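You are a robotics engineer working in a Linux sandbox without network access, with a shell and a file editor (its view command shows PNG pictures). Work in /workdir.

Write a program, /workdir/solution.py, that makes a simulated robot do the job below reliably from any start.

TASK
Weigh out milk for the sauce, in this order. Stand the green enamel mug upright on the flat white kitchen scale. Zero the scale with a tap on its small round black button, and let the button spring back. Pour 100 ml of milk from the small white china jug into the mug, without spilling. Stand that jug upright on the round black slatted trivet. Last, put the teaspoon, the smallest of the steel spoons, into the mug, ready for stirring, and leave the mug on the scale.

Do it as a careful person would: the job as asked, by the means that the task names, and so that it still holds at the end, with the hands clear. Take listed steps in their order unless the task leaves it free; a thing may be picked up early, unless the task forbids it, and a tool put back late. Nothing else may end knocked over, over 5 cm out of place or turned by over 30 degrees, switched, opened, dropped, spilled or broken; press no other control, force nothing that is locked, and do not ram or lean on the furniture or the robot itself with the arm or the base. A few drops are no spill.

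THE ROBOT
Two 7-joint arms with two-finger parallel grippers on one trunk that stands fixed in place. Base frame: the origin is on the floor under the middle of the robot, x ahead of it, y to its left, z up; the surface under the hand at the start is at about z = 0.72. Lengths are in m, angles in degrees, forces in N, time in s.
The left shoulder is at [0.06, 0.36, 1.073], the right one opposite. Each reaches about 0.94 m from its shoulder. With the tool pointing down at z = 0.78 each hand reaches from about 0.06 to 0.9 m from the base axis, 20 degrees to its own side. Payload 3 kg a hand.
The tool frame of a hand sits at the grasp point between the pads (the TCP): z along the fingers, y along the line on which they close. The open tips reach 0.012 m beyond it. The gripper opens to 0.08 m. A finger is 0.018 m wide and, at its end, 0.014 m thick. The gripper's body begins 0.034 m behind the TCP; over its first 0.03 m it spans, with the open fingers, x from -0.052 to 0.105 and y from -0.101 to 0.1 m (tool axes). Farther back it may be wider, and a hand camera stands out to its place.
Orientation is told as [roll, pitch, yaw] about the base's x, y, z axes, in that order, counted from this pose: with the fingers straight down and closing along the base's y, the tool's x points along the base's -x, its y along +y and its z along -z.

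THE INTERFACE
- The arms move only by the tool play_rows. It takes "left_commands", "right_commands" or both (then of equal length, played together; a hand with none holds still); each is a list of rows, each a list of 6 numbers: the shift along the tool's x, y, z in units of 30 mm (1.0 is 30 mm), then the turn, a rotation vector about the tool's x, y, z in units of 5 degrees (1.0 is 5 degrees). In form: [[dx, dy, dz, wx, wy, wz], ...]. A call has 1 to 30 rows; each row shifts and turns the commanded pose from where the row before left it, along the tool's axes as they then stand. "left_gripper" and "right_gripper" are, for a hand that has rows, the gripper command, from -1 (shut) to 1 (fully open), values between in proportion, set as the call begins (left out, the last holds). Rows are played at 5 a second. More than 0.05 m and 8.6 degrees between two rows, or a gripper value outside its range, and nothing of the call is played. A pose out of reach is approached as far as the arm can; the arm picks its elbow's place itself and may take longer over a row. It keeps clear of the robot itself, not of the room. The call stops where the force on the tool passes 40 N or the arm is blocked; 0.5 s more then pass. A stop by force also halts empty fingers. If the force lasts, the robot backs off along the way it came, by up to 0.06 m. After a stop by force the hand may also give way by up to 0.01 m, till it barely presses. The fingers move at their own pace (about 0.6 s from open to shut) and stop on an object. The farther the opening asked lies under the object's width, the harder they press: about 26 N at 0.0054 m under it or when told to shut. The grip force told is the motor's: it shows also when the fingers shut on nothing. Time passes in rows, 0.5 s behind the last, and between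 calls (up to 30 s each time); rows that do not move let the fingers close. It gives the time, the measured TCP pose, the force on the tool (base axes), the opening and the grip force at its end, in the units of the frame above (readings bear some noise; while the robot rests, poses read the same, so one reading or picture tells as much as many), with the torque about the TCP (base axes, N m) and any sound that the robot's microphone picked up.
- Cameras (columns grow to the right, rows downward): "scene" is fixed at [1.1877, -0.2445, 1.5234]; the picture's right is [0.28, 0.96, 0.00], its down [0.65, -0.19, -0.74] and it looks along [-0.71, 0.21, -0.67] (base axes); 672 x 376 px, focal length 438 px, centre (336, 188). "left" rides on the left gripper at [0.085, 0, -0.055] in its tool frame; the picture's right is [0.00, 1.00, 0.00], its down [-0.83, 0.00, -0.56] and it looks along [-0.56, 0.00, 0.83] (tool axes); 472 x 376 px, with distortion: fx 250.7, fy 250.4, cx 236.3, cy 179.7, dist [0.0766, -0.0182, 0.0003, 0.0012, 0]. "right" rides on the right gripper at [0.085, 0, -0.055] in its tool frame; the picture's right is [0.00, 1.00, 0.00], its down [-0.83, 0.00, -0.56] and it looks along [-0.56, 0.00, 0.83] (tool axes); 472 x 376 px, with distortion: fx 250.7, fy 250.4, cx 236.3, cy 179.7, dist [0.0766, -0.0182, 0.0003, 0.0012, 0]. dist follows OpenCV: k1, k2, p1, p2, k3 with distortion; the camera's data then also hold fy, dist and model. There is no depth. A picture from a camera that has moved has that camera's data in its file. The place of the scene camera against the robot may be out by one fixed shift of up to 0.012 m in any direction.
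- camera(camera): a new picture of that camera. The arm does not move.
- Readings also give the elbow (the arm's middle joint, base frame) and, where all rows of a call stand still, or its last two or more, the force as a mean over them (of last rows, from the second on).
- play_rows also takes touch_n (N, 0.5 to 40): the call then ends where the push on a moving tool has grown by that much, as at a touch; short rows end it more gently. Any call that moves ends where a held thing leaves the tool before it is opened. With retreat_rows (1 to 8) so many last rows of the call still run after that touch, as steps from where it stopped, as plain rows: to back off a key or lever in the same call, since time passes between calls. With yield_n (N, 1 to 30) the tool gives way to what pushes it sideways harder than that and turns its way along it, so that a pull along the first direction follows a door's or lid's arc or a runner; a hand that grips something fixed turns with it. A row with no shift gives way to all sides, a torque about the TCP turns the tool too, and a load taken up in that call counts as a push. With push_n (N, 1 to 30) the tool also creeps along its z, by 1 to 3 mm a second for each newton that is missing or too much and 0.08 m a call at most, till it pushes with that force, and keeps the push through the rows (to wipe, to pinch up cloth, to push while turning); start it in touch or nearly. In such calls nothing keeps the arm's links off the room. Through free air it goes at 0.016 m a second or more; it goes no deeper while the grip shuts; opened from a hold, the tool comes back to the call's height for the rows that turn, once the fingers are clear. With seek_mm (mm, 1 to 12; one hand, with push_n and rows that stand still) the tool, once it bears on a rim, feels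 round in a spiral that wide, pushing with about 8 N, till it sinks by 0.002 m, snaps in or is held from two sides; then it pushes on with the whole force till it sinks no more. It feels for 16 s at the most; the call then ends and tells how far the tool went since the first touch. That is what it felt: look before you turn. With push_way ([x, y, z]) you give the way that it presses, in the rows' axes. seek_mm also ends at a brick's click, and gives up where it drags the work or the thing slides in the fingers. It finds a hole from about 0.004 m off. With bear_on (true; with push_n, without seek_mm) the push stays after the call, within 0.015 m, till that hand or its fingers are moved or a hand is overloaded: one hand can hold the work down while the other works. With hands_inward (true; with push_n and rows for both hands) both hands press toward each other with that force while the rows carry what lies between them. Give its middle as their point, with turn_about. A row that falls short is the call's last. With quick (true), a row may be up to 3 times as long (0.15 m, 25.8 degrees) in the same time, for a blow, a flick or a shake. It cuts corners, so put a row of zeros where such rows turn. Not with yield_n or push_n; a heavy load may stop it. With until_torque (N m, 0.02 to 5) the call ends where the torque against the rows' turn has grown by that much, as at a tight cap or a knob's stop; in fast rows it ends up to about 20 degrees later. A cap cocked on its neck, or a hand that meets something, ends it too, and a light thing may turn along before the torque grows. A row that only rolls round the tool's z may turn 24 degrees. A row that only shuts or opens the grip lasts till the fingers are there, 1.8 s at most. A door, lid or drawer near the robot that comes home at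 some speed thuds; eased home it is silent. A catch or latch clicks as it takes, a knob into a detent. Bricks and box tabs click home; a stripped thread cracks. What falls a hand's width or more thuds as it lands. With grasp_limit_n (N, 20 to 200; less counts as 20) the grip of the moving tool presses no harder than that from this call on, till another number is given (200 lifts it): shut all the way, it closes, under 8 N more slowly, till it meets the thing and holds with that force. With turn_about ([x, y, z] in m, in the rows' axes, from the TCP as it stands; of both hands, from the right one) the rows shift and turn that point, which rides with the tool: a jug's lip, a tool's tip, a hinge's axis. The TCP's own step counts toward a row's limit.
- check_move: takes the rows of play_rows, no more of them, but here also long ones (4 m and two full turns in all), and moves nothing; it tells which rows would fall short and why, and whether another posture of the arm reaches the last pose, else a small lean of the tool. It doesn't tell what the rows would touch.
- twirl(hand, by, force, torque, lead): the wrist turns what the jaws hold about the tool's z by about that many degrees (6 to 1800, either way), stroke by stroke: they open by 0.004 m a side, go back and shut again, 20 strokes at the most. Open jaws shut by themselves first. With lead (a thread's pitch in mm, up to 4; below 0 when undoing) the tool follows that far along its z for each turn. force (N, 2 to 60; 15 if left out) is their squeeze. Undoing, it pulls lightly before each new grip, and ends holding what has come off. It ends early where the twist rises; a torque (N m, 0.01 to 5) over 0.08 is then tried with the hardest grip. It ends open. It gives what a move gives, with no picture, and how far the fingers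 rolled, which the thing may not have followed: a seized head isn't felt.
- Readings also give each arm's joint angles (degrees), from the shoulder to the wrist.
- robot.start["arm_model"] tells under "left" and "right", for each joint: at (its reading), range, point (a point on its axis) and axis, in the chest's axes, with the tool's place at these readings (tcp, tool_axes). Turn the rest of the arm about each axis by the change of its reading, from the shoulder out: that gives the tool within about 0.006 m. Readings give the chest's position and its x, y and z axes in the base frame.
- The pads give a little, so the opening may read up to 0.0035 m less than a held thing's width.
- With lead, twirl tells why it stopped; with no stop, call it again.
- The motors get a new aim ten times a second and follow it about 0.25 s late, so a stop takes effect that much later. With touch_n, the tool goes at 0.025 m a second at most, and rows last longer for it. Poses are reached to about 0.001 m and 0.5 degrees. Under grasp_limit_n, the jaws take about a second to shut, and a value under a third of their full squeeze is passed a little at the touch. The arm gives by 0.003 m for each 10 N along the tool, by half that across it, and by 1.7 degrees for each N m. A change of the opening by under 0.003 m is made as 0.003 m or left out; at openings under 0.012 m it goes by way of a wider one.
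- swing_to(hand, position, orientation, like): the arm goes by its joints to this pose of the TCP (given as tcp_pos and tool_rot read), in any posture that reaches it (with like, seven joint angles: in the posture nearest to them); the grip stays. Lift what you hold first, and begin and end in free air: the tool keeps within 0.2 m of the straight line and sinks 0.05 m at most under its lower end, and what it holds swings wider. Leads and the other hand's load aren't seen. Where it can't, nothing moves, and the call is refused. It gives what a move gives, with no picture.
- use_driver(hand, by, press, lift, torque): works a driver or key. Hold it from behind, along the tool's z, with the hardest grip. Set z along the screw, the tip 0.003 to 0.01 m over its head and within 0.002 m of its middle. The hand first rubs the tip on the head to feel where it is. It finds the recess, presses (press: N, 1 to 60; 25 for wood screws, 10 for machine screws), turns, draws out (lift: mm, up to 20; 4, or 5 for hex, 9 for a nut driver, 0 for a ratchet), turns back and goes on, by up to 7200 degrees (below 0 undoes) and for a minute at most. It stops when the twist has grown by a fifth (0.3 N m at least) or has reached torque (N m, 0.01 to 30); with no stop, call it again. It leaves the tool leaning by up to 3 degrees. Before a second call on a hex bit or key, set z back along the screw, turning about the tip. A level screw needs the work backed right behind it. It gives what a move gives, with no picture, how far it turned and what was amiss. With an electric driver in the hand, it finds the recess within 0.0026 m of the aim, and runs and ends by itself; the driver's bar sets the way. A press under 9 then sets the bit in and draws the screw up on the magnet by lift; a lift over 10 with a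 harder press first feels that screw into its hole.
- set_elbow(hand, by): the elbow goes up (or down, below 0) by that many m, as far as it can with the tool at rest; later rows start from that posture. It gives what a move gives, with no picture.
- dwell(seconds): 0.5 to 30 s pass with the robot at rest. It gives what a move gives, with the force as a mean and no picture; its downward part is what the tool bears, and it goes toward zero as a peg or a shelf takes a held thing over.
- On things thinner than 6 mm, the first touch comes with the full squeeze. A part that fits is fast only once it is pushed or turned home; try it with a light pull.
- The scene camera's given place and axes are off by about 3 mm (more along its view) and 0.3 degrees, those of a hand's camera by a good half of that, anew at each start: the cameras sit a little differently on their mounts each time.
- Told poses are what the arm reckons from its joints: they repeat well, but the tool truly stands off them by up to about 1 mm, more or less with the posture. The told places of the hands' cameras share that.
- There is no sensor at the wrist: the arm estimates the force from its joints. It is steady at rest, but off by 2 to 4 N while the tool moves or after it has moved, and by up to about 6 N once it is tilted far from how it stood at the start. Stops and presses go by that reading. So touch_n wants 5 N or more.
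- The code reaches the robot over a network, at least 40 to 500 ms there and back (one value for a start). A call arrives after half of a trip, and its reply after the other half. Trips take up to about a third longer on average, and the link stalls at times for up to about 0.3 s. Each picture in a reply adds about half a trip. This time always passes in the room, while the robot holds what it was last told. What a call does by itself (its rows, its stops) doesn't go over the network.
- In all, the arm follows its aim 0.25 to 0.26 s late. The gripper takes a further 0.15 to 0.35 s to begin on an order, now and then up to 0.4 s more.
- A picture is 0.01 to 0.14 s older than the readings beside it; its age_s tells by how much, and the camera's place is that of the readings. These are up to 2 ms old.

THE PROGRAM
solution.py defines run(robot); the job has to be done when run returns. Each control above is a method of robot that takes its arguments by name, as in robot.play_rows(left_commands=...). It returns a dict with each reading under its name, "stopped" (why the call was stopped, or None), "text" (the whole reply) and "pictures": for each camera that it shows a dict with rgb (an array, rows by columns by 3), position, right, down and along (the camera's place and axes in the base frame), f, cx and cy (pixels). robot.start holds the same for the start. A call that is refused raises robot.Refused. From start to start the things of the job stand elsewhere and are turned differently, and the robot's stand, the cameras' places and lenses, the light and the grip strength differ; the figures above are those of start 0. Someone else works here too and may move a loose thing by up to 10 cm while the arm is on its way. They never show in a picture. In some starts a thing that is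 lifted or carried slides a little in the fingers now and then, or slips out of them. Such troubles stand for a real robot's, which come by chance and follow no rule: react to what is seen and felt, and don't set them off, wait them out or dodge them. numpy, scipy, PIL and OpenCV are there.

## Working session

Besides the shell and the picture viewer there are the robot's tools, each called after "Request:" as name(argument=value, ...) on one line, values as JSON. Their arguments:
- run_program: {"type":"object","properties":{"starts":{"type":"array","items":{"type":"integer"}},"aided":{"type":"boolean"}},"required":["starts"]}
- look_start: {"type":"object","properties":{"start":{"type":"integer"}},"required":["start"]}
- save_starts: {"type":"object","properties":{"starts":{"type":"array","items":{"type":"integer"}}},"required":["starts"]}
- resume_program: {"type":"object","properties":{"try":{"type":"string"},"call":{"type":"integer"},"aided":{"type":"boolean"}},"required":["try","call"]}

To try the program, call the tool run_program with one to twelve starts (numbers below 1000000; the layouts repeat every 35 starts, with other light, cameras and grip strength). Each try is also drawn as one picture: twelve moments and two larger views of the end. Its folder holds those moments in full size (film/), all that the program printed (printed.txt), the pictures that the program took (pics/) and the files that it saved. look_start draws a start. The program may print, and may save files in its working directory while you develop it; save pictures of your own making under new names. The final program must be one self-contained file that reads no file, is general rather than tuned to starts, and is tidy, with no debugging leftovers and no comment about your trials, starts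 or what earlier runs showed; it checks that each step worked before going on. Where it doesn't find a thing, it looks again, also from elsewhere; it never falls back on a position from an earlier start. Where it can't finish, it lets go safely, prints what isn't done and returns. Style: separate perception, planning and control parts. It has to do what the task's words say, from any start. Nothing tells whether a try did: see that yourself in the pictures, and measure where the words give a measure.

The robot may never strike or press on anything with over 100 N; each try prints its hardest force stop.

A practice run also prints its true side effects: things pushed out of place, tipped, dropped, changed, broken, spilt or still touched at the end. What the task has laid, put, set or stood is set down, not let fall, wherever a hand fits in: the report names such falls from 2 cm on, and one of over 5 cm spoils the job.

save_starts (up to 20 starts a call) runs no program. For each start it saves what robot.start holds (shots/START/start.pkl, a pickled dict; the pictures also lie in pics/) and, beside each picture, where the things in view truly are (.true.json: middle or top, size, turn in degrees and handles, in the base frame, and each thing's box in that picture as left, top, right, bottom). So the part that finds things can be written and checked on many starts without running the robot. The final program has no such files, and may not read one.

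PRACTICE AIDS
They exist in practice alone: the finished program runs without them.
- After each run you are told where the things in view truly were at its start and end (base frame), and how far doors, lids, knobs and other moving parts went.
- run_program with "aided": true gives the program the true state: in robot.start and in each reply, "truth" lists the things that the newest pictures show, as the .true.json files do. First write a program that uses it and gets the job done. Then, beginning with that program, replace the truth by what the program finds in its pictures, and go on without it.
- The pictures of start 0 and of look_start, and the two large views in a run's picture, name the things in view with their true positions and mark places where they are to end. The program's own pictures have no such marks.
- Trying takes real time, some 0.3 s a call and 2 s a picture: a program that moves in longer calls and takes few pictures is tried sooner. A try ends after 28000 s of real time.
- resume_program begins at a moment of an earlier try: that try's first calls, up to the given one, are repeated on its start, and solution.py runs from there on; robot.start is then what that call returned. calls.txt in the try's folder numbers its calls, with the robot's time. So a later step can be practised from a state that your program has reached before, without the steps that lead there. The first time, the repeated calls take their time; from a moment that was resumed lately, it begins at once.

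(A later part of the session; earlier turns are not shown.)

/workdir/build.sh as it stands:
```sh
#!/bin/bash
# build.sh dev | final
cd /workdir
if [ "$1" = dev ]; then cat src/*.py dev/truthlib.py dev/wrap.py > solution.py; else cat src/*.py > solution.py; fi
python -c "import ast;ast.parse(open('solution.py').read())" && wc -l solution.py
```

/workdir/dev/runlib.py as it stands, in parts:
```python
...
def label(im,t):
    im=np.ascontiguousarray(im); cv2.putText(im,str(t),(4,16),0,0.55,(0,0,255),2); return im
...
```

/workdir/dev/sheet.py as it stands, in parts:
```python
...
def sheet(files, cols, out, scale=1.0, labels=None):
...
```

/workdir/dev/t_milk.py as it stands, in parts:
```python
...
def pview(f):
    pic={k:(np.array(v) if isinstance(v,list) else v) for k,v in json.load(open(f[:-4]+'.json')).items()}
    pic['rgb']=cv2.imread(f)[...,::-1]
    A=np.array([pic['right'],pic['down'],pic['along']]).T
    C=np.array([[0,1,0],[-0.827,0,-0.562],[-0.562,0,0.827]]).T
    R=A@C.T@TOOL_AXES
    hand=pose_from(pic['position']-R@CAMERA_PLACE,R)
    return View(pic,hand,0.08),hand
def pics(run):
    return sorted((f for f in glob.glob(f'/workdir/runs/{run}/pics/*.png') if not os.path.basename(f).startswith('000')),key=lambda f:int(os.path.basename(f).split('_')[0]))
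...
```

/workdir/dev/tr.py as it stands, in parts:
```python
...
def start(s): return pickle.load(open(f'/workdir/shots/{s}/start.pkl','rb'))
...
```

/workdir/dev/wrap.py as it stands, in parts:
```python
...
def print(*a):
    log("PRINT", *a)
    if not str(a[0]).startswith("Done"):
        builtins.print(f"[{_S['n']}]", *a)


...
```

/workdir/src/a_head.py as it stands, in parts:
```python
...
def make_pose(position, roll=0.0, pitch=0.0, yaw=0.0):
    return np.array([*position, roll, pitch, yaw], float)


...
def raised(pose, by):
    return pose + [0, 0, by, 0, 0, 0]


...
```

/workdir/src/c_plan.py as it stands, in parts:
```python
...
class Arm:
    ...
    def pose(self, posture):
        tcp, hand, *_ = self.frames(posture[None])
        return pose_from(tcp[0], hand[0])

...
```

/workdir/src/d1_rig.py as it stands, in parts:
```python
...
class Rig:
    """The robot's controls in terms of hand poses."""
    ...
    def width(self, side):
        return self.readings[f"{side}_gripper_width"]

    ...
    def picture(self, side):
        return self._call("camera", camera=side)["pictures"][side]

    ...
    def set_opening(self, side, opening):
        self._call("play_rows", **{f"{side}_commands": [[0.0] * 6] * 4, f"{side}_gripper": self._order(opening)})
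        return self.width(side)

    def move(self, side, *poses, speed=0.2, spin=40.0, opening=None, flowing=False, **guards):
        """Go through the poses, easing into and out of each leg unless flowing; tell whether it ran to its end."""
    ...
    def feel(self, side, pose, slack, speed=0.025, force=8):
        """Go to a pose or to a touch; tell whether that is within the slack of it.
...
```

View /workdir/runs/041_start1022/film.png

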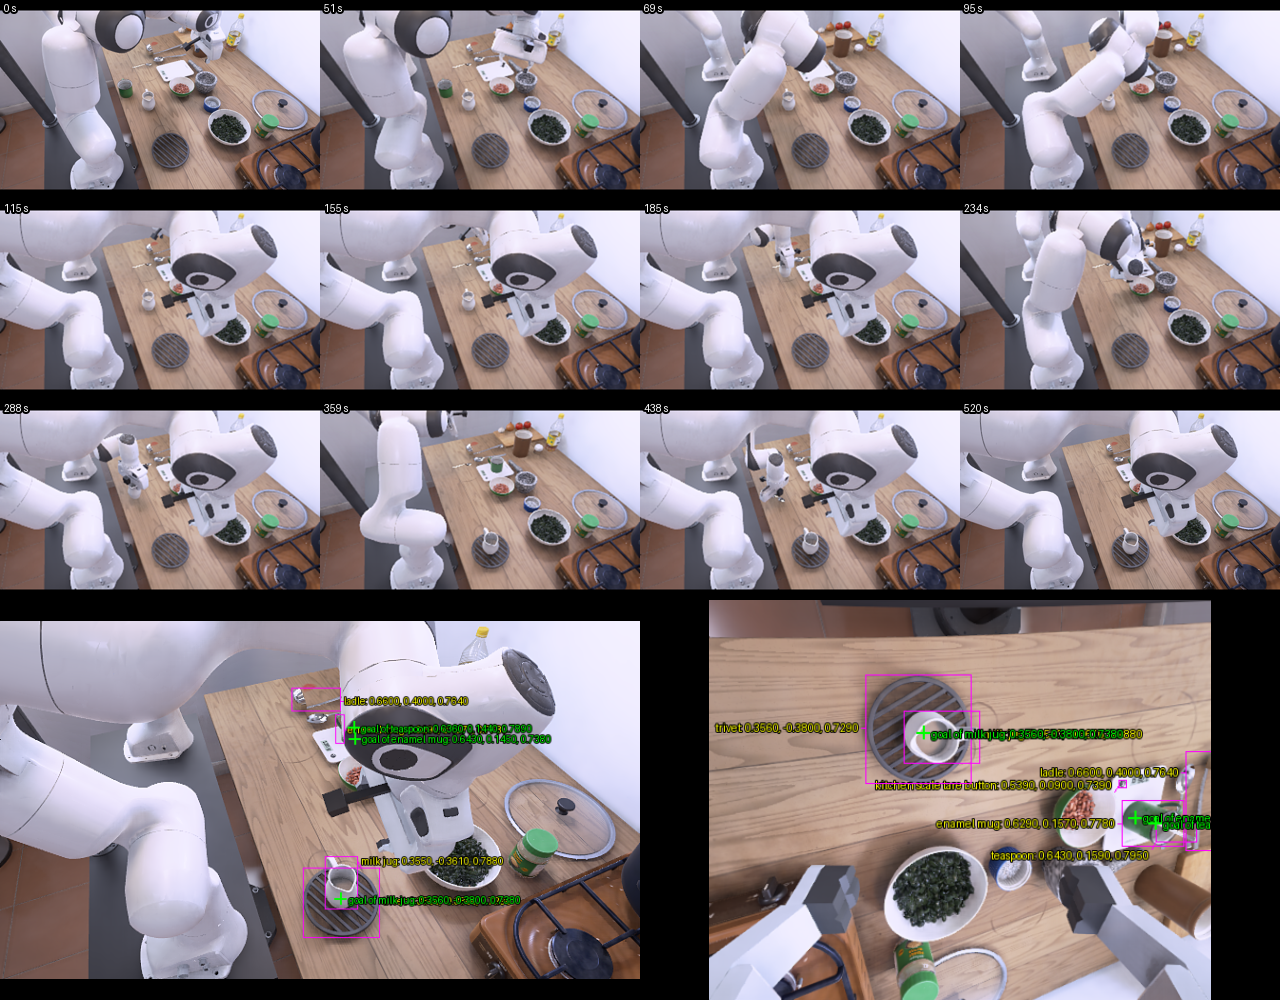

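View /workdir/view/a.png

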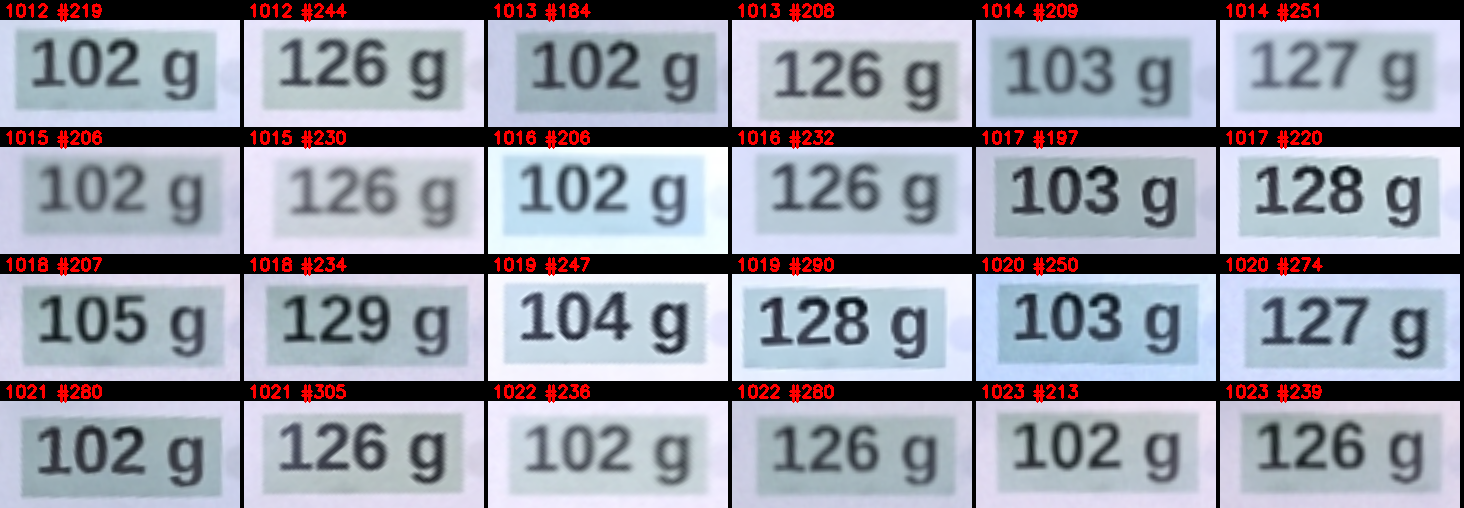

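```bash
cd /workdir/dev && cat > /tmp/v.py <<'EOF'
import sys; sys.path.insert(0,'/workdir/dev')
from t_milk import *
run='041_start1022'
ims=[]
for f in pics(run):
    n=int(os.path.basename(f).split('_')[0])
    if n>=213:
        v,h=pview(f); print(os.path.basename(f),np.round(h,3))
        ims.append(label(cv2.imread(f),os.path.basename(f)))
sheet(ims,4,'/workdir/view/b.png')
EOF
OMP_NUM_THREADS=1 python /tmp/v.py; sed -n 160,200p ../runs/041_start1022/calls.txt
```

```text
213_left.png [  0.355  -0.369   0.922  -0.163 -17.931 -89.879]
217_left.png [  0.515   0.137   0.899   0.204 -17.446   3.266]
223_right.png [  0.411   0.292   0.838  -8.158  20.042 169.693]
225_right.png [  0.41    0.293   0.773  -8.137  19.99  170.16 ]
236_left.png [  0.546   0.211   0.901   0.048 -17.741 -46.441]
241_left.png [ 0.427  0.29   0.835  0.14   9.998 -9.493]
243_left.png [  0.43    0.294   0.77   -0.338  10.124 -10.052]
255_left.png [  0.298   0.002   0.835  -0.151  10.18  -60.218]
262_right.png [  0.284   0.024   0.835   0.     30.049 119.484]
264_right.png [  0.285   0.025   0.77    0.013  30.06  119.512]
271_right.png [  0.647   0.165   0.929   0.328 -38.057  59.499]
280_left.png [  0.516   0.138   0.9    -0.133 -17.968   3.258]
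285_right.png [ 0.368 -0.379  0.939  0.    24.243 -3.636]
160 300.5 s camera
161 304.3 s play_rows
162 307.0 s swing_to
163 309.0 s swing_to
164 310.7 s play_rows
165 310.9 s camera
166 313.2 s play_rows
167 313.4 s camera
168 316.6 s play_rows
169 318.5 s play_rows
170 318.7 s camera
171 321.4 s play_rows
172 321.6 s camera
173 328.2 s play_rows
174 328.4 s camera
175 329.8 s play_rows
176 330.1 s camera
177 330.6 s camera
178 332.7 s play_rows
179 336.1 s play_rows
180 338.0 s play_rows
181 341.2 s play_rows
182 341.4 s camera
183 344.0 s play_rows
184 346.7 s swing_to
185 348.4 s play_rows
186 348.7 s camera
187 353.9 s play_rows
188 356.3 s swing_to
189 359.3 s swing_to
190 361.4 s play_rows
191 361.7 s camera
192 363.9 s play_rows
193 364.1 s camera
194 367.2 s play_rows
195 368.4 s play_rows
196 370.4 s play_rows
197 373.5 s play_rows
198 376.1 s play_rows
199 381.6 s play_rows
200 387.1 s swing_to
```

View /workdir/view/b.png

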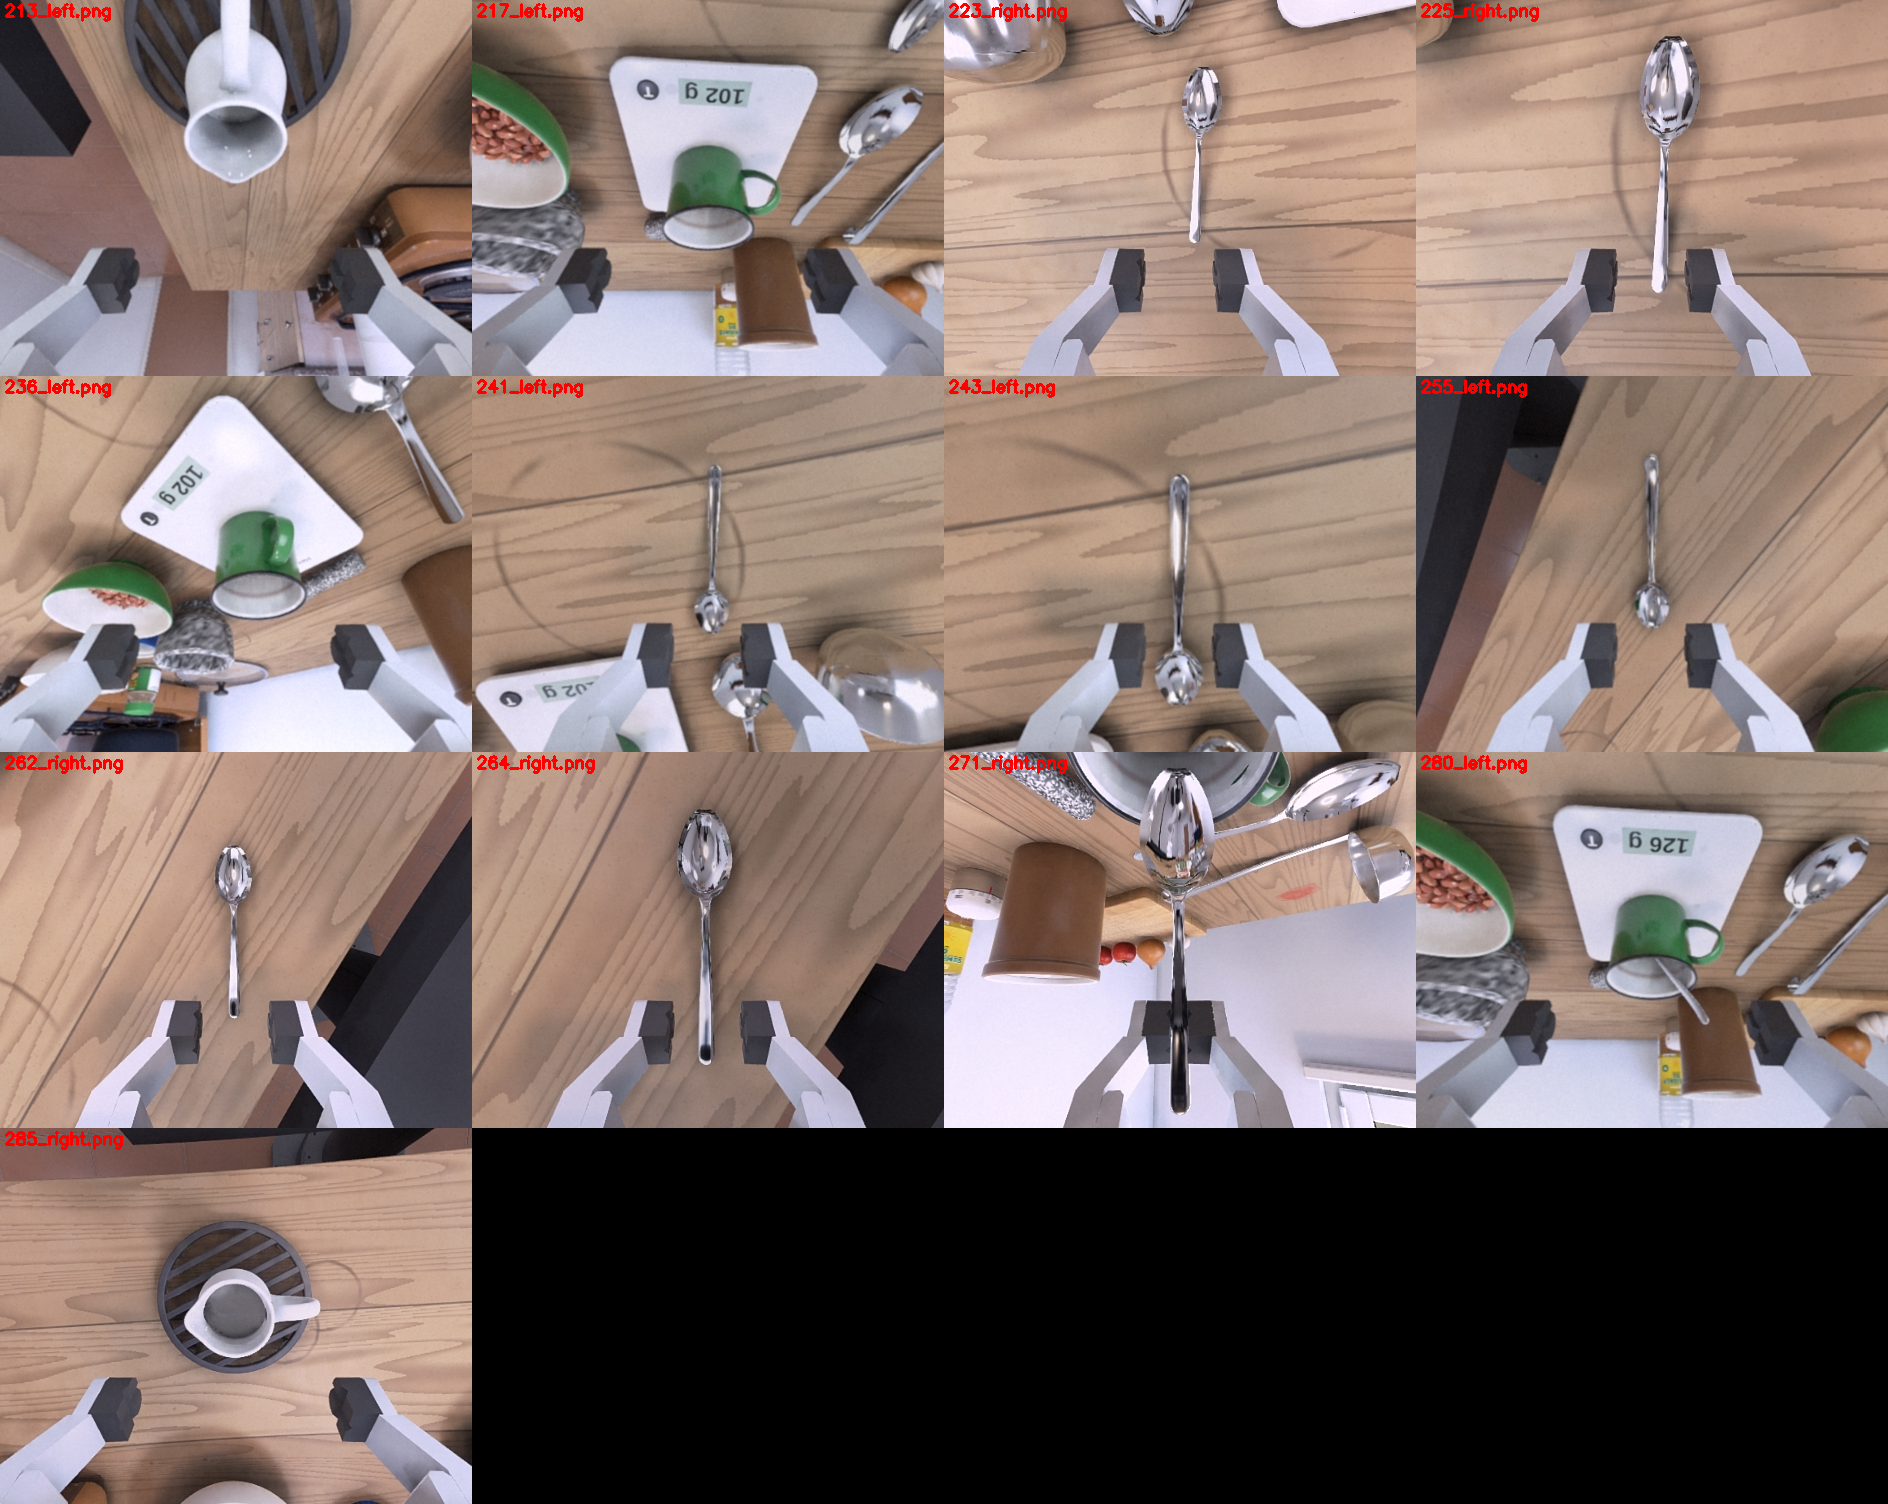

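```bash
cd /workdir && cat > solution.py <<'EOF'
def run(robot):
    print(robot.start.get("stopped"))
    print(robot.start.get("text"))
EOF
```

```text
(no output)
```

Request:
resume_program(try="041_start1022", call=194)

```text
start 1022: the program ran to its end; ended at 367 s after 0 calls; force stops 0; side effects: none; picture: runs/042_start1022/film.png
truly, at the start (base frame, m): enamel mug middle [0.262, 0.084, 0.76], turned 88.0 degrees; kitchen scale pan top [0.643, 0.145, 0.738], turned -90.0 degrees; kitchen scale tare button middle [0.539, 0.09, 0.739], slid to -0.0 (shut 0.0, open 0.002); milk jug middle [0.355, -0.067, 0.77], turned 80.0 degrees; trivet top [0.356, -0.38, 0.738], turned 114.0 degrees; teaspoon middle [0.436, 0.289, 0.727], turned -10.0 degrees; mortar middle [0.725, -0.075, 0.765], turned 180.0 degrees; groundnut bowl middle [0.575, -0.05, 0.754], turned 180.0 degrees; salt dish middle [0.685, -0.22, 0.743], turned 180.0 degrees; bowl of boiled managu middle [0.655, -0.4, 0.76], turned 180.0 degrees; ladle middle [0.66, 0.4, 0.764], turned 180.0 degrees; serving spoon middle [0.66, 0.3, 0.731], turned 180.0 degrees; kitchen scale middle [0.625, 0.145, 0.729], turned -90.0 degrees; pestle middle [0.775, 0.13, 0.739], turned -85.0 degrees
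truly, at the end (base frame, m): enamel mug middle [0.63, 0.158, 0.778], turned 119.0 degrees; kitchen scale pan top [0.643, 0.145, 0.738], turned -90.0 degrees; kitchen scale tare button middle [0.539, 0.09, 0.739], slid to -0.0 (shut 0.0, open 0.002); milk jug middle [0.355, -0.361, 0.788], turned 90.0 degrees; teaspoon middle [0.436, 0.289, 0.727], turned -10.0 degrees; serving spoon middle [0.66, 0.3, 0.731], turned 180.0 degrees; ladle middle [0.66, 0.4, 0.764], turned 180.0 degrees; kitchen scale middle [0.625, 0.145, 0.729], turned -90.0 degrees; groundnut bowl middle [0.575, -0.05, 0.754], turned 180.0 degrees; pestle middle [0.775, 0.13, 0.739], turned -85.0 degrees
truly, parts that move: kitchen scale tare button slides from 0 (shut) to 2 (open) mm: -0 at the start, -0 to -0 on the way, -0 at the end; dial turns from 0 (shut) to 355 (open) degrees: 0 at the start, 0 to 0 on the way, 0 at the end; front left ring knob turns from 0 (shut) to 160 (open) degrees: 0 at the start, 0 to 0 on the way, 0 at the end
None
t: 367.2
left_tcp_pos: [0.3601, 0.45, 1.1298]
left_tool_rot: [-20.0, 14.0, 0.0]
left_force: [0.3, -2.1, 0.5]
left_moment: [0.23, -0.08, -0.22]
left_gripper_width: 0.0796
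left_grasp_force: 0.1
left_joint angles: [-7.8, -31.9, -14.4, 138.5, 7.0, 92.0, -17.2]
left_elbow: [-0.0411, 0.367, 1.3832]
right_tcp_pos: [0.41, 0.2926, 0.7391]
right_tool_rot: [-8.1, 20.0, 170.1]
right_force: [0.1, 0.5, 0.8]
right_moment: [-0.17, 0.07, -0.01]
right_gripper_width: 0.0288
right_grasp_force: 0.1
right_joint angles: [63.9, 57.4, -1.2, 83.9, -33.6, 28.8, -80.0]
right_elbow: [0.1978, -0.082, 1.1742]
right joints allow a turn about the tool's z of: [240.0, -140.0]
chest position: [-0.0, -0.0001, 1.0731]
chest axes: [[1.0, 0.0, 0.0], [0.0, 1.0, 0.0], [0.0, 0.0, 1.0]]
```

Request:
resume_program(try="041_start1022", call=195)

```text
start 1022: the program ran to its end; ended at 369 s after 0 calls; force stops 1, the hardest at 40 N; side effects: none; picture: runs/043_start1022/film.png
truly, at the start (base frame, m): enamel mug middle [0.262, 0.084, 0.76], turned 88.0 degrees; kitchen scale pan top [0.643, 0.145, 0.738], turned -90.0 degrees; kitchen scale tare button middle [0.539, 0.09, 0.739], slid to -0.0 (shut 0.0, open 0.002); milk jug middle [0.355, -0.067, 0.77], turned 80.0 degrees; trivet top [0.356, -0.38, 0.738], turned 114.0 degrees; teaspoon middle [0.436, 0.289, 0.727], turned -10.0 degrees; mortar middle [0.725, -0.075, 0.765], turned 180.0 degrees; groundnut bowl middle [0.575, -0.05, 0.754], turned 180.0 degrees; salt dish middle [0.685, -0.22, 0.743], turned 180.0 degrees; bowl of boiled managu middle [0.655, -0.4, 0.76], turned 180.0 degrees; ladle middle [0.66, 0.4, 0.764], turned 180.0 degrees; serving spoon middle [0.66, 0.3, 0.731], turned 180.0 degrees; kitchen scale middle [0.625, 0.145, 0.729], turned -90.0 degrees; pestle middle [0.775, 0.13, 0.739], turned -85.0 degrees
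truly, at the end (base frame, m): enamel mug middle [0.63, 0.158, 0.778], turned 119.0 degrees; kitchen scale tare button middle [0.539, 0.09, 0.739], slid to -0.0 (shut 0.0, open 0.002); milk jug middle [0.355, -0.361, 0.788], turned 90.0 degrees; teaspoon middle [0.438, 0.293, 0.727], turned -10.0 degrees; serving spoon middle [0.66, 0.3, 0.731], turned 180.0 degrees; ladle middle [0.66, 0.4, 0.764], turned 180.0 degrees; kitchen scale middle [0.625, 0.145, 0.729], turned -90.0 degrees; groundnut bowl middle [0.575, -0.05, 0.754], turned 180.0 degrees; pestle middle [0.775, 0.13, 0.739], turned -85.0 degrees
truly, parts that move: kitchen scale tare button slides from 0 (shut) to 2 (open) mm: -0 at the start, -0 to -0 on the way, -0 at the end
stopped in row 1 (right hand): the force on the tool passed its limit at 40 N (the readings are from after the stop); the commanded pose is now the measured one
t: 368.4
left_tcp_pos: [0.3602, 0.4501, 1.1297]
left_tool_rot: [-20.0, 14.0, 0.0]
left_force: [-0.4, -1.3, -0.1]
left_mean force: [0.31, -2.07, 0.61]
left_moment: [0.22, -0.14, -0.16]
left_gripper_width: 0.0796
left_grasp_force: 0.1
left_joint angles: [-7.8, -31.9, -14.4, 138.5, 7.0, 92.0, -17.2]
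left_elbow: [-0.041, 0.3671, 1.383]
right_tcp_pos: [0.4105, 0.293, 0.7405]
right_tool_rot: [-8.3, 20.0, 170.6]
right_force: [1.0, 0.4, 0.1]
right_mean force: [-0.4, 0.18, 2.18]
right_moment: [-0.21, 0.25, -0.06]
right_gripper_width: 0.0
right_grasp_force: 24.6
right_joint angles: [63.7, 57.3, -1.0, 84.1, -33.7, 28.4, -80.4]
right_elbow: [0.199, -0.0831, 1.175]
right joints allow a turn about the tool's z of: [240.0, -140.0]
chest position: [0.0001, -0.0001, 1.0731]
chest axes: [[1.0, 0.0, -0.0001], [0.0, 1.0, 0.0], [0.0001, 0.0, 1.0]]
stops so far: 1, the hardest at 40 N
stopped in row 1 (right hand): the force on the tool passed its limit at 40 N (the readings are from after the stop); the commanded pose is now the measured one
```

```bash
cd /workdir && ./build.sh final && cmp solution.py dev/final_v2.py
```

```text
1931 solution.py
```

```bash
cd /workdir; grep -l "missed the spoon" runs/*/printed.txt; ls runs | wc -l; sed -n 1,80p dev/wrap.py; ls dev
```

```text
runs/013_start37/printed.txt
runs/013_start40/printed.txt
runs/013_start52/printed.txt
runs/014_start40/printed.txt
runs/025_start73/printed.txt
runs/025_start97/printed.txt
runs/026_start120/printed.txt
runs/041_start1022/printed.txt
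186


# ---------------------------------------------------------------- development logging
import pickle, time as _time, traceback, builtins
np.set_printoptions(precision=4, suppress=True, linewidth=250)
MAXCALLS = 600
Job.ATTEMPTS = 7
_LOG, _META, _S = [], [], {"n": 0, "truth": {}, "t": 0, "tag": ""}


def log(*a):
    _LOG.append(f"[{_S['n']:3d} {_S['t']:6.1f}] " + " ".join(str(x) for x in a))


def print(*a):
    log("PRINT", *a)
    if not str(a[0]).startswith("Done"):
        builtins.print(f"[{_S['n']}]", *a)


def _true(kind):
    t = _S["truth"].get(TRUE_NAMES[kind])
    if t is None:
        return None
    try:
        return true_jug(t) if kind == "jug" and t.get("tilt", 0) > 0.5 and "handles" in t else true_pose(_S["truth"], kind)
    except Exception:
        return None


def _err(kind, pose):
    t = _true(kind)
    if t is None or pose is None:
        return "notruth"
    return f"err {((pose[:3] - t[:3]) * 1000).round(1)} {wrap(pose[3:] - t[3:]).round(1)} tilt {_S['truth'][TRUE_NAMES[kind]].get('tilt')}"


_call0 = Rig._call
def _call(self, control, **k):
    _S["n"] += 1
    if _S["n"] == MAXCALLS:
        raise Unfinished("DEV call cap")
    try:
        r = _call0(self, control, **k)
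    except Exception as e:
        log(control, "REFUSED", str(e)[:300])
        raise
    _S["t"] = self.readings["t"]
    side = k.get("hand") or k.get("camera") or ("left" if "left_commands" in k else "right")
    if control == "camera":
        _S["truth"] = {}
        for t in r.get("truth") or []:
            if "centre" in t or t["name"] not in _S["truth"]:
                _S["truth"][t["name"]] = t
        _META.append({"n": _S["n"], "side": side, "pic": {a: b for a, b in r["pictures"][side].items() if a != "rgb"},
                      "pose": self.pose(side), "width": self.width(side), "truth": _S["truth"],
                      "poses": {s: self.pose(s) for s in SIDES}, "joints": {s: self.joints(s) for s in SIDES},
                      "things": dict(_S["job"].things) if "job" in _S else {}, "load": _S["job"].worker.load and tuple(map(lambda x: tuple(x) if isinstance(x, Grip) else x, _S["job"].worker.load))})
        log("camera", side)
    else:
        extra = {a: b for a, b in k.items() if "commands" not in a and a not in ("position", "orientation", "like", "hand")}
        log(control, side, len(k.get(side + "_commands", [])), extra, "->", self.pose(side).round(4).tolist(), "w", self.width(side), "g", self.readings[side + "_grasp_force"],
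            "F", self.readings[side + "_force"], "q", np.degrees(self.joints(side)).round().astype(int).tolist(),
            ("STOP " + str(r["stopped"])[:150]) if r["stopped"] else "", *[f"{a}={r[a]}" for a in r if "sound" in a and r[a]])
    return r
Rig._call = _call

_move0 = Rig.move
def _move(self, side, *poses, **k):
    ok = _move0(self, side, *poses, **k)
    if not ok:
        log("  move short", (self.pose(side) - poses[-1]).round(4))
    return ok
Rig.move = _move

_adopt0 = Scene._adopt
def _adopt(self, kind, views, s, bar):
    ok = _adopt0(self, kind, views, s, bar)
    pose = self.things[kind] if ok else s.pose
    log("  SEE", kind, round(float(s.score), 2), pose.round(4), _err(kind, pose))
am.py
base.py
chk.py
data.py
e1.py
e2.py
e3.py
e4.py
final_v1.py
final_v2.py
kin.py
lg.sh
lib.py
pk.py
runlib.py
s1.py
sheet.py
src_before_B
src_before_C
src_before_D
src_onscale
sub.py
t_1002.py
t_1002b.py
t_1002c.py
t_aside.py
t_base.py
t_bea.py
t_block.py
t_cam.py
t_col.py
t_disp.py
t_final.py
t_fing.py
t_flaky.py
t_flip.py
t_floor.py
t_fp.py
t_fp2.py
t_gl.py
t_glob.py
t_hand.py
t_handle.py
t_handle2.py
t_handle3.py
t_hit.py
t_hold.py
t_hold2.py
t_inp.py
t_inp2.py
t_l11.py
t_legs.py
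t_lens.py
t_m.py
t_milk.py
t_mug.py
t_mugset.py
t_mugsurvey.py
t_mugtrack.py
t_ocr.py
t_ocr2.py
t_onscale.py
t_ov.py
t_pad.py
t_pad2.py
t_pad3.py
t_plan.py
t_plan2.py
t_pourlog.py
t_pourpics.py
t_rel.py
t_rel2.py
t_rel3.py
t_search.py
t_sg.py
t_sg2.py
t_shape.py
t_shape2.py
t_show.py
t_skew.py
t_slides.py
t_sp.py
t_spoonlog.py
t_spoonset.py
t_spoonvet.py
t_spot.py
t_spot2.py
t_state.py
t_surv.py
t_sw.py
t_swing.py
t_swing2.py
t_swing3.py
t_sz.py
t_tmp.py
t_track.py
t_trivet.py
t_two.py
t_x.py
t_yaw.py
tr.py
truthlib.py
unused.py
wrap.py
x_drop.py
x_margin.py
x_margin2.py
x_margin3.py
x_resume.py
x_width.py
xm.sh
```

```bash
cd /workdir && cat dev/t_spoonlog.py; cat dev/lg.sh; ls runs/040_start165; sed -n 80,140p dev/wrap.py
```

```text
import re,glob,sys
for f in sorted(sum([glob.glob(f'/workdir/runs/{p}*/log.txt') for p in sys.argv[1:]],[])):
    L=open(f).read().splitlines(); run=f.split('/')[-2]
    plan=None; cur=None; tilt=None; out=[]
    slides=0
    for i,l in enumerate(L):
        n=int(l[1:4]) if l[1:4].strip().isdigit() else 0; t=float(l[5:11]) if n else 0
        m=re.search(r'PLAN (\w+) ([\d.]+) of \d+ \[([^\]]*)\] \[',l)
        if m: plan=[float(x) for x in m[3].split()]
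        m=re.search(r'SEE spoon.*tilt (\d+)',l)
        if m: tilt=m[1]
        if "_gripper': -1.0}" in l and 'play_rows' in l and ' 4 {' in l and any('SEE spoon' in x for x in L[i-5:i]):
            w=re.search(r' w ([\d.]+) g ([\d.]+) F \[[^,]*,[^,]*, ([-\d.]+)',l)
            cur=[n,t,f'x {plan[0]:.3f} roll {plan[3]:.0f} pitch {plan[4]:.0f} face {plan[5]:.0f} tilt {tilt} w {w[1]} g {w[2]} Fz {w[3]}']
        elif cur and 'held thing left' in l or cur and 'slipped' in l: print(run,cur[0],cur[2],f'DROP after {t-cur[1]:.0f}s'); cur=None
        elif cur and re.search(r"play_rows \w+ 4 \{'\w+_gripper'",l): print(run,cur[0],cur[2],f'released after {t-cur[1]:.0f}s'); cur=None
#!/bin/bash
# lg.sh run from to [pattern]
awk -v a=$2 -v b=$3 '{n=substr($0,2,3)+0; if(n>=a&&n<=b)print}' /workdir/runs/$1/log.txt | grep -v "\] camera" | grep -E "${4:-.}" | sed -E 's/ +/ /g; s/play_rows/P/; s/the commanded pose is now the measured one//' | cut -c1-${W:-190}
calls.txt
film
film.png
log.txt
meta.pkl
pics
printed.txt
solution.py
    log("  SEE", kind, round(float(s.score), 2), pose.round(4), _err(kind, pose))
    return ok
Scene._adopt = _adopt

_hold0 = fit_hold
def fit_hold(kind, view, hand, hold, margin):
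    s = _hold0(kind, view, hand, hold, margin)
    log("  HOLD", kind, round(float(s.score), 2), s.pose.round(4), _err(kind, compose(hand, invert(s.pose))))
    return s

_inpl0 = Scene.in_place
def _inpl(self, kind, view):
    r = _inpl0(self, kind, view)
    log("  INPLACE", kind, r, np.round(glimpse(kind, view, self.things[kind]), 2), _err(kind, self.things[kind]))
    return r
Scene.in_place = _inpl

_read0 = Display.read
def _read(self, view, scale):
    g = _read0(self, view, scale)
    log("  READ", g)
    return g
Display.read = _read

_enter0 = Worker.enter
def _enter(self, plans):
    p = _enter0(self, plans)
    log("  PLAN", p.side, round(p.cost, 1), "of", len(plans), p.choice.hand.round(3) if isinstance(p.choice, Grip) else "", np.degrees(p.joints[0]).round())
    return p
Worker.enter = _enter

_init0 = Job.__init__
def _init(self, robot):
    _S["job"] = self
    _init0(self, robot)
Job.__init__ = _init

_do0 = Job.do
def _do(self):
    try:
        _do0(self)
    except Unfinished:
        raise
    except Exception:
        builtins.print(traceback.format_exc()[-1500:]); log(traceback.format_exc())
        raise
Job.do = _do

_run0 = run
def run(robot):
    t0 = _time.process_time()
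    try:
        _run0(robot)
    except Exception:
        builtins.print(traceback.format_exc()[-1500:]); log(traceback.format_exc())
    finally:
        builtins.print("left:", list(_S["job"].steps), "milk", _S["job"].milk, "t", _S["t"], "calls", _S["n"], "cpu", round(_time.process_time() - t0))
        open("log.txt", "w").write("\n".join(_LOG) + "\n")
        pickle.dump(_META, open("meta.pkl", "wb"))
```

```bash
cd /workdir && python dev/t_spoonlog.py 01 02 03 04 > /tmp/sl.txt; wc -l /tmp/sl.txt; grep -v "roll -\?0 " /tmp/sl.txt; echo; awk '{print $4,$6,$8,$10}' /tmp/sl.txt | sort | uniq -c | sort -rn | head -30; for r in 025_start73 025_start97 026_start120; do n=$(grep "missed the spoon" runs/$r/printed.txt | head -1 | tr -d '[]' | cut -d' ' -f1); echo == $r $n; W=220 dev/lg.sh $r $((n-12)) $n; done
```

```text
211 /tmp/sl.txt
013_start37 245 x -0.050 roll 8 pitch 20 face 180 tilt 18 w 0.0 g 22.3 Fz -0.2 released after 2s
013_start40 194 x 0.046 roll 8 pitch 0 face 0 tilt 0 w 0.0051 g 26.9 Fz 10.2 released after 3s
013_start40 212 x 0.044 roll 8 pitch -10 face 0 tilt 18 w 0.0273 g 27.3 Fz 1.2 released after 29s
014_start40 190 x -0.052 roll -8 pitch 30 face 180 tilt 0 w 0.0 g 18.5 Fz 2.5 released after 2s
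014_start40 208 x -0.052 roll -8 pitch 30 face 180 tilt 5 w 0.0 g 18.6 Fz 4.1 released after 2s
014_start40 226 x -0.052 roll -8 pitch 30 face 180 tilt 5 w 0.0 g 18.3 Fz 2.1 released after 2s
014_start40 244 x -0.052 roll -8 pitch 30 face 180 tilt 5 w 0.0 g 20.7 Fz 3.7 released after 2s
014_start40 262 x 0.044 roll -8 pitch 10 face 180 tilt 5 w 0.0051 g 27.1 Fz 7.5 released after 20s
025_start72 136 x -0.024 roll -8 pitch 10 face 180 tilt 18 w 0.0067 g 25.9 Fz -2.4 released after 15s
025_start73 226 x 0.012 roll 15 pitch 0 face 180 tilt 12 w 0.0043 g 35.3 Fz 0.5 released after 20s
026_start110 171 x 0.018 roll 15 pitch 30 face 0 tilt 0 w 0.0046 g 34.0 Fz 2.1 released after 19s
027_start108 192 x -0.024 roll -8 pitch 10 face 180 tilt 0 w 0.0057 g 44.7 Fz 2.4 released after 24s
028_start120 26 x 0.052 roll -8 pitch 30 face 0 tilt 13 w 0.0032 g 26.9 Fz 6.8 released after 17s
030_start178 215 x -0.024 roll -8 pitch 10 face 180 tilt 0 w 0.0061 g 40.0 Fz -0.3 released after 25s
030_start179 208 x -0.006 roll -8 pitch 20 face 0 tilt 13 w 0.0048 g 40.1 Fz 1.6 DROP after 4s
030_start179 231 x -0.008 roll -8 pitch 10 face 0 tilt 0 w 0.0056 g 40.2 Fz 1.1 released after 14s
030_start180 183 x 0.018 roll 15 pitch 30 face 0 tilt 0 w 0.0047 g 36.6 Fz 2.3 released after 22s
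040_start142 202 x -0.028 roll 8 pitch 30 face 180 tilt 18 w 0.0018 g 22.0 Fz 1.6 released after 24s

     48 -0.028 0 30 180
     29 -0.026 0 20 180
     23 -0.050 0 20 180
     22 -0.004 0 30 0
     10 -0.048 0 20 180
      7 -0.030 0 40 180
      6 0.018 0 30 0
      5 -0.016 0 30 180
      5 -0.006 0 20 0
      4 -0.052 -8 30 180
      4 -0.050 0 30 180
      3 0.004 0 20 0
      3 0.004 0 -20 180
      3 -0.048 0 10 180
      3 -0.038 0 30 180
      3 -0.024 0 10 180
      3 -0.024 -8 10 180
      2 0.050 0 -20 180
      2 0.018 15 30 0
      2 -0.046 0 -10 0
      2 -0.040 0 40 180
      2 -0.036 0 20 180
      2 -0.002 0 10 180
      1 0.052 -8 30 0
      1 0.048 0 -10 180
      1 0.046 8 0 0
      1 0.044 8 -10 0
      1 0.044 -8 10 180
      1 0.042 0 20 180
      1 0.012 15 0 180
== 025_start73 119
[107 228.8] P left 7 {} -> [0.7458, 0.1105, 1.0003, 0.1, -17.9, -48.3] w 0.08 g 0.1 F [1.1, 1.0, 1.1] q [-15, 35, 40, 94, -18, 43, -20] 
[108 232.0] swing_to left 0 {} -> [0.7176, 0.0192, 1.0001, -0.2, -5.6, 47.1] w 0.08 g 0.0 F [3.0, 2.3, -1.1] q [17, 39, 16, 74, -17, 68, 83] 
[108 232.0] PLAN left 1.1 of 4 [ 16. 39. 18. 73. -19. 68. 84.]
[109 233.7] P left 5 {'left_gripper': 1.0} -> [0.7627, -0.0039, 0.8997, 0.2, -5.9, 46.9] w 0.08 g 0.1 F [1.6, 0.2, 1.0] q [22, 59, 13, 54, -18, 68, 82] 
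[110 233.7] SEE scale 0.77 [ 0.8256 0.0454 0.72 0. -0. 0.1773] err [0.6 0.4 0. ] [0. 0. 0.2] tilt 0
[110 233.7] SEE mug 0.63 [ 0.8193 0.0474 0.738 0. -0. 102.4742] err [-1.9 -0.2 0. ] [ 0. 0. -2.5] tilt 0
[110 233.7] READ 155
[111 260.3] P left 8 {} -> [0.7162, 0.0199, 1.0003, 0.1, -6.0, 47.0] w 0.08 g 0.1 F [3.2, 0.0, -1.6] q [17, 39, 17, 74, -18, 68, 84] 
[112 263.9] swing_to left 0 {} -> [0.7232, 0.1355, 1.0002, 8.1, 0.1, -67.4] w 0.08 g 0.1 F [1.6, 0.9, -1.3] q [1, 29, 23, 92, -20, 56, -36] 
[112 263.9] PLAN left 9.9 of 52 [ 0.012 0. 0.017 8. 0. 180. ] [ 2. 29. 21. 92. -19. 56. -37.]
[113 265.9] P left 7 {'left_gripper': -0.30000000000000004} -> [0.7235, 0.1348, 0.8363, 8.1, 0.2, -67.3] w 0.028 g 0.1 F [3.6, 0.2, -0.6] q [4, 43, 18, 95, -27, 40, -30] 
[114 265.9] SEE spoon 0.6 [ 0.7227 0.1208 0.72 0. -0. 104.3045] err [ 2.7 -1.2 5. ] [0. 0. 1.3] tilt 12
[115 268.8] P left 6 {'left_gripper': -0.30000000000000004} -> [0.7201, 0.1321, 0.7719, 7.8, -0.1, -75.6] w 0.028 g 0.2 F [3.5, 0.5, 0.4] q [4, 50, 17, 94, -30, 34, -36] 
[116 268.8] SEE spoon 0.56 [ 0.7233 0.1216 0.72 0. -0. 105.7241] err [ 3.3 -0.4 5. ] [0. 0. 2.7] tilt 12
[117 272.4] P left 10 {'touch_n': 8} -> [0.7206, 0.1321, 0.7489, 7.9, -0.2, -74.7] w 0.028 g 0.0 F [2.6, 0.1, 0.5] q [5, 53, 16, 92, -31, 33, -35] STOP stopped in row 9 (left hand): the force on the tool changed by as mu
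[117 272.4] move short [ 0.0006 -0.0011 0.0121 -0.1 -0.2 -0.4241]
[118 273.8] P left 4 {'left_gripper': -0.30000000000000004} -> [0.7198, 0.1328, 0.7487, 7.9, -0.2, -74.7] w 0.028 g 0.1 F [2.7, 0.0, 0.3] q [5, 53, 16, 92, -31, 33, -35] 
[119 276.8] P left 12 {} -> [0.7152, 0.1312, 0.8488, 7.9, -0.2, -74.7] w 0.028 g 0.1 F [1.6, 1.1, -1.8] q [2, 41, 20, 98, -27, 40, -38] 
[119 276.8] PRINT Trying again: the fingers missed the spoon.
== 025_start97 109
[ 97 188.4] swing_to left 0 {} -> [0.7185, 0.1307, 1.0004, 0.1, -17.8, 9.1] w 0.08 g 0.1 F [-2.1, -0.4, -0.7] q [-14, 29, 40, 101, -38, 46, 53] 
[ 97 188.4] PLAN left 0.9 of 9 [-16. 29. 41. 101. -39. 46. 54.]
[ 98 190.1] P left 5 {'left_gripper': 1.0} -> [0.718, 0.1287, 0.8991, -0.3, -17.8, 8.8] w 0.08 g 0.2 F [-2.0, 0.6, 0.8] q [-9, 37, 32, 103, -46, 36, 60] 
[ 99 190.1] SEE scale 0.73 [ 0.8287 0.1447 0.72 0. -0. -0.1302] err [ 3.7 -0.3 0. ] [ 0. 0. -0.1] tilt 0
[ 99 190.1] SEE mug 0.69 [ 0.8188 0.1498 0.738 0. -0. 116.7364] err [-2.2 0.7 0. ] [ 0. 0. -3.3] tilt 0
[ 99 190.1] READ 140
[100 210.5] P left 7 {} -> [0.718, 0.1294, 0.9999, -0.3, -17.8, 8.8] w 0.08 g 0.0 F [-2.3, 1.4, -0.2] q [-14, 28, 39, 102, -37, 45, 52] 
[101 213.0] swing_to left 0 {} -> [0.3594, 0.4503, 1.1297, -20.0, 13.9, 0.2] w 0.08 g 0.0 F [0.1, 1.6, -1.8] q [-7, -32, -15, 139, 7, 92, -17] 
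[102 215.9] swing_to right 0 {} -> [0.6778, 0.0476, 1.0, 0.3, 30.2, 144.4] w 0.08 g 0.0 F [1.7, 1.9, -0.7] q [13, 40, 37, 81, -57, 70, -79] 
[102 215.9] PLAN right 17.0 of 44 [ 0.018 0. 0.016 0. 30. 0. ] [ 11. 41. 39. 81. -59. 70. -78.]
[103 217.9] P right 7 {'right_gripper': -0.30000000000000004} -> [0.6983, 0.0617, 0.8358, -0.3, 29.7, 144.3] w 0.0282 g 0.1 F [-0.5, 1.3, -1.0] q [19, 57, 29, 74, -64, 60, -73] 
[104 217.9] SEE spoon 0.74 [ 0.7137 0.0474 0.72 0. -0. 143.1957] err [ 0.7 -2.6 3. ] [0. 0. 1.2] tilt 13
[105 220.1] P right 6 {'right_gripper': -0.30000000000000004} -> [0.6991, 0.059, 0.7706, -0.3, 29.7, 143.3] w 0.0282 g 0.1 F [1.2, 0.8, -0.9] q [20, 65, 28, 70, -67, 58, -70] 
[106 220.1] SEE spoon 0.69 [ 0.7144 0.0475 0.72 0. -0. 143.4761] err [ 1.4 -2.5 3. ] [0. 0. 1.5] tilt 13
[107 223.5] P right 10 {'touch_n': 8} -> [0.6995, 0.0594, 0.7523, -0.5, 29.7, 143.3] w 0.0282 g 0.2 F [1.1, 1.2, 0.5] q [21, 67, 27, 68, -68, 57, -69] STOP stopped in row 8 (right hand): the force on the tool changed by 
[107 223.5] move short [-0.0004 0.0012 0.0164 -0.5 -0.3 -0.1761]
[108 224.9] P right 4 {'right_gripper': -0.30000000000000004} -> [0.6995, 0.0594, 0.7523, -0.4, 29.6, 143.3] w 0.0282 g 0.2 F [1.0, 1.7, 0.4] q [21, 67, 27, 68, -68, 57, -69] 
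[109 227.9] P right 12 {} -> [0.6852, 0.0692, 0.8475, -0.4, 29.6, 143.3] w 0.0282 g 0.0 F [0.3, -0.1, 0.4] q [20, 55, 29, 76, -63, 61, -71] 
[109 227.9] PRINT Trying again: the fingers missed the spoon.
== 026_start120 233
[221 463.6] swing_to left 0 {} -> [0.5877, 0.2534, 0.9999, -0.3, -17.7, -40.6] w 0.0798 g 0.1 F [1.2, 2.0, -0.6] q [-12, -2, 22, 137, 19, 31, -45] 
[221 463.6] PLAN left 0.9 of 12 [-16. -2. 26. 137. 19. 31. -45.]
[222 465.3] P left 5 {'left_gripper': 1.0} -> [0.5887, 0.2531, 0.8998, 0.3, -17.9, -40.3] w 0.0798 g 0.0 F [1.8, 0.5, 0.2] q [-10, 11, 22, 140, 17, 15, -46] 
[223 465.3] SEE scale 0.75 [ 0.6773 0.1939 0.72 0. -0. -0.5669] err [ 2.3 -1.1 0. ] [ 0. 0. -0.6] tilt 0
[223 465.3] SEE mug 0.59 [ 0.687 0.1955 0.738 0. -0. 122.4521] err [-0.5 1. 0. ] [0. 0. 0.5] tilt 0
[223 465.3] READ 103
[224 469.8] P left 7 {} -> [0.5886, 0.253, 1.0004, 0.3, -17.9, -40.2] w 0.0798 g 0.0 F [2.4, 0.4, -1.8] q [-11, -2, 22, 137, 19, 30, -44] 
[225 474.0] swing_to left 0 {} -> [0.7782, 0.4516, 1.0, 0.2, 20.0, -179.6] w 0.0798 g 0.1 F [0.2, -0.4, -1.1] q [-31, 28, 26, 100, -15, 36, -178] 
[225 474.0] PLAN left 3.8 of 22 [ -0.026 0. 0.015 0. 20. 180. ] [ -29. 28. 24. 100. -14. 35. -179.]
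[226 476.3] P left 7 {'left_gripper': -0.30000000000000004} -> [0.777, 0.4509, 0.8353, -0.3, 19.9, -179.2] w 0.0283 g 0.1 F [0.7, 0.2, -0.5] q [-24, 43, 16, 100, -22, 19, -172] 
[227 476.3] SEE spoon 0.66 [ 0.7917 0.4469 0.72 0. -0. 2.9119] err [465.7 -26.1 0. ] [ 0. 0. -79.1] tilt 0
[228 479.9] P left 6 {'left_gripper': -0.30000000000000004} -> [0.7653, 0.4463, 0.7708, -0.3, 19.9, -177.2] w 0.0283 g 0.0 F [0.8, -0.8, 0.6] q [-20, 49, 12, 100, -25, 13, -167] 
[229 479.9] SEE spoon 0.56 [ 0.7935 0.4478 0.72 0. -0. 2.7451] err [467.5 -25.2 0. ] [ 0. 0. -79.3] tilt 0
[230 484.2] P left 10 {'touch_n': 8} -> [0.7666, 0.4471, 0.7354, -0.3, 19.9, -177.2] w 0.0283 g 0.2 F [1.5, -1.0, 0.4] q [-19, 54, 10, 97, -26, 11, -166] 
[231 486.2] P left 4 {'left_gripper': -1.0} -> [0.7666, 0.4471, 0.7353, -0.3, 19.9, -177.3] w 0.0159 g 26.8 F [1.4, -0.7, 0.5] q [-19, 54, 10, 97, -26, 11, -166] 
[232 488.2] P left 4 {'left_gripper': -0.30000000000000004} -> [0.7666, 0.4471, 0.7353, -0.3, 19.9, -177.3] w 0.0278 g 0.0 F [1.3, -1.0, 0.5] q [-19, 54, 10, 97, -26, 11, -166] 
[233 491.4] P left 12 {} -> [0.7546, 0.4458, 0.8334, -0.3, 19.8, -177.3] w 0.0278 g 0.1 F [2.0, -0.7, -1.3] q [-23, 40, 15, 106, -23, 16, -169] 
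[233 491.4] PRINT Trying again: the fingers missed the spoon.
```

```bash
cd /workdir && cat src/*.py > solution.py && cat >> solution.py <<'EOF'


def run(robot):
    rig = Rig(robot)
    s = "right"
    def show(tag):
        print(tag, rig.pose(s).round(4).tolist(), rig.width(s), rig.readings[s + "_force"], rig.readings[s + "_grasp_force"], rig.readings.get("stopped"))
    show("start")
    grasp = make_pose((0.41, 0.2926, 0.7391 - 0.002), -8.1, 20.0, 170.1)
    print(rig.feel(s, grasp, 0.004)); show("down")
    rig.set_opening(s, 0); show("shut")
    rig.move(s, raised(grasp, 0.02), speed=0.04); show("lift")
    rig.picture(s)
EOF
```

```text
(no output)
```

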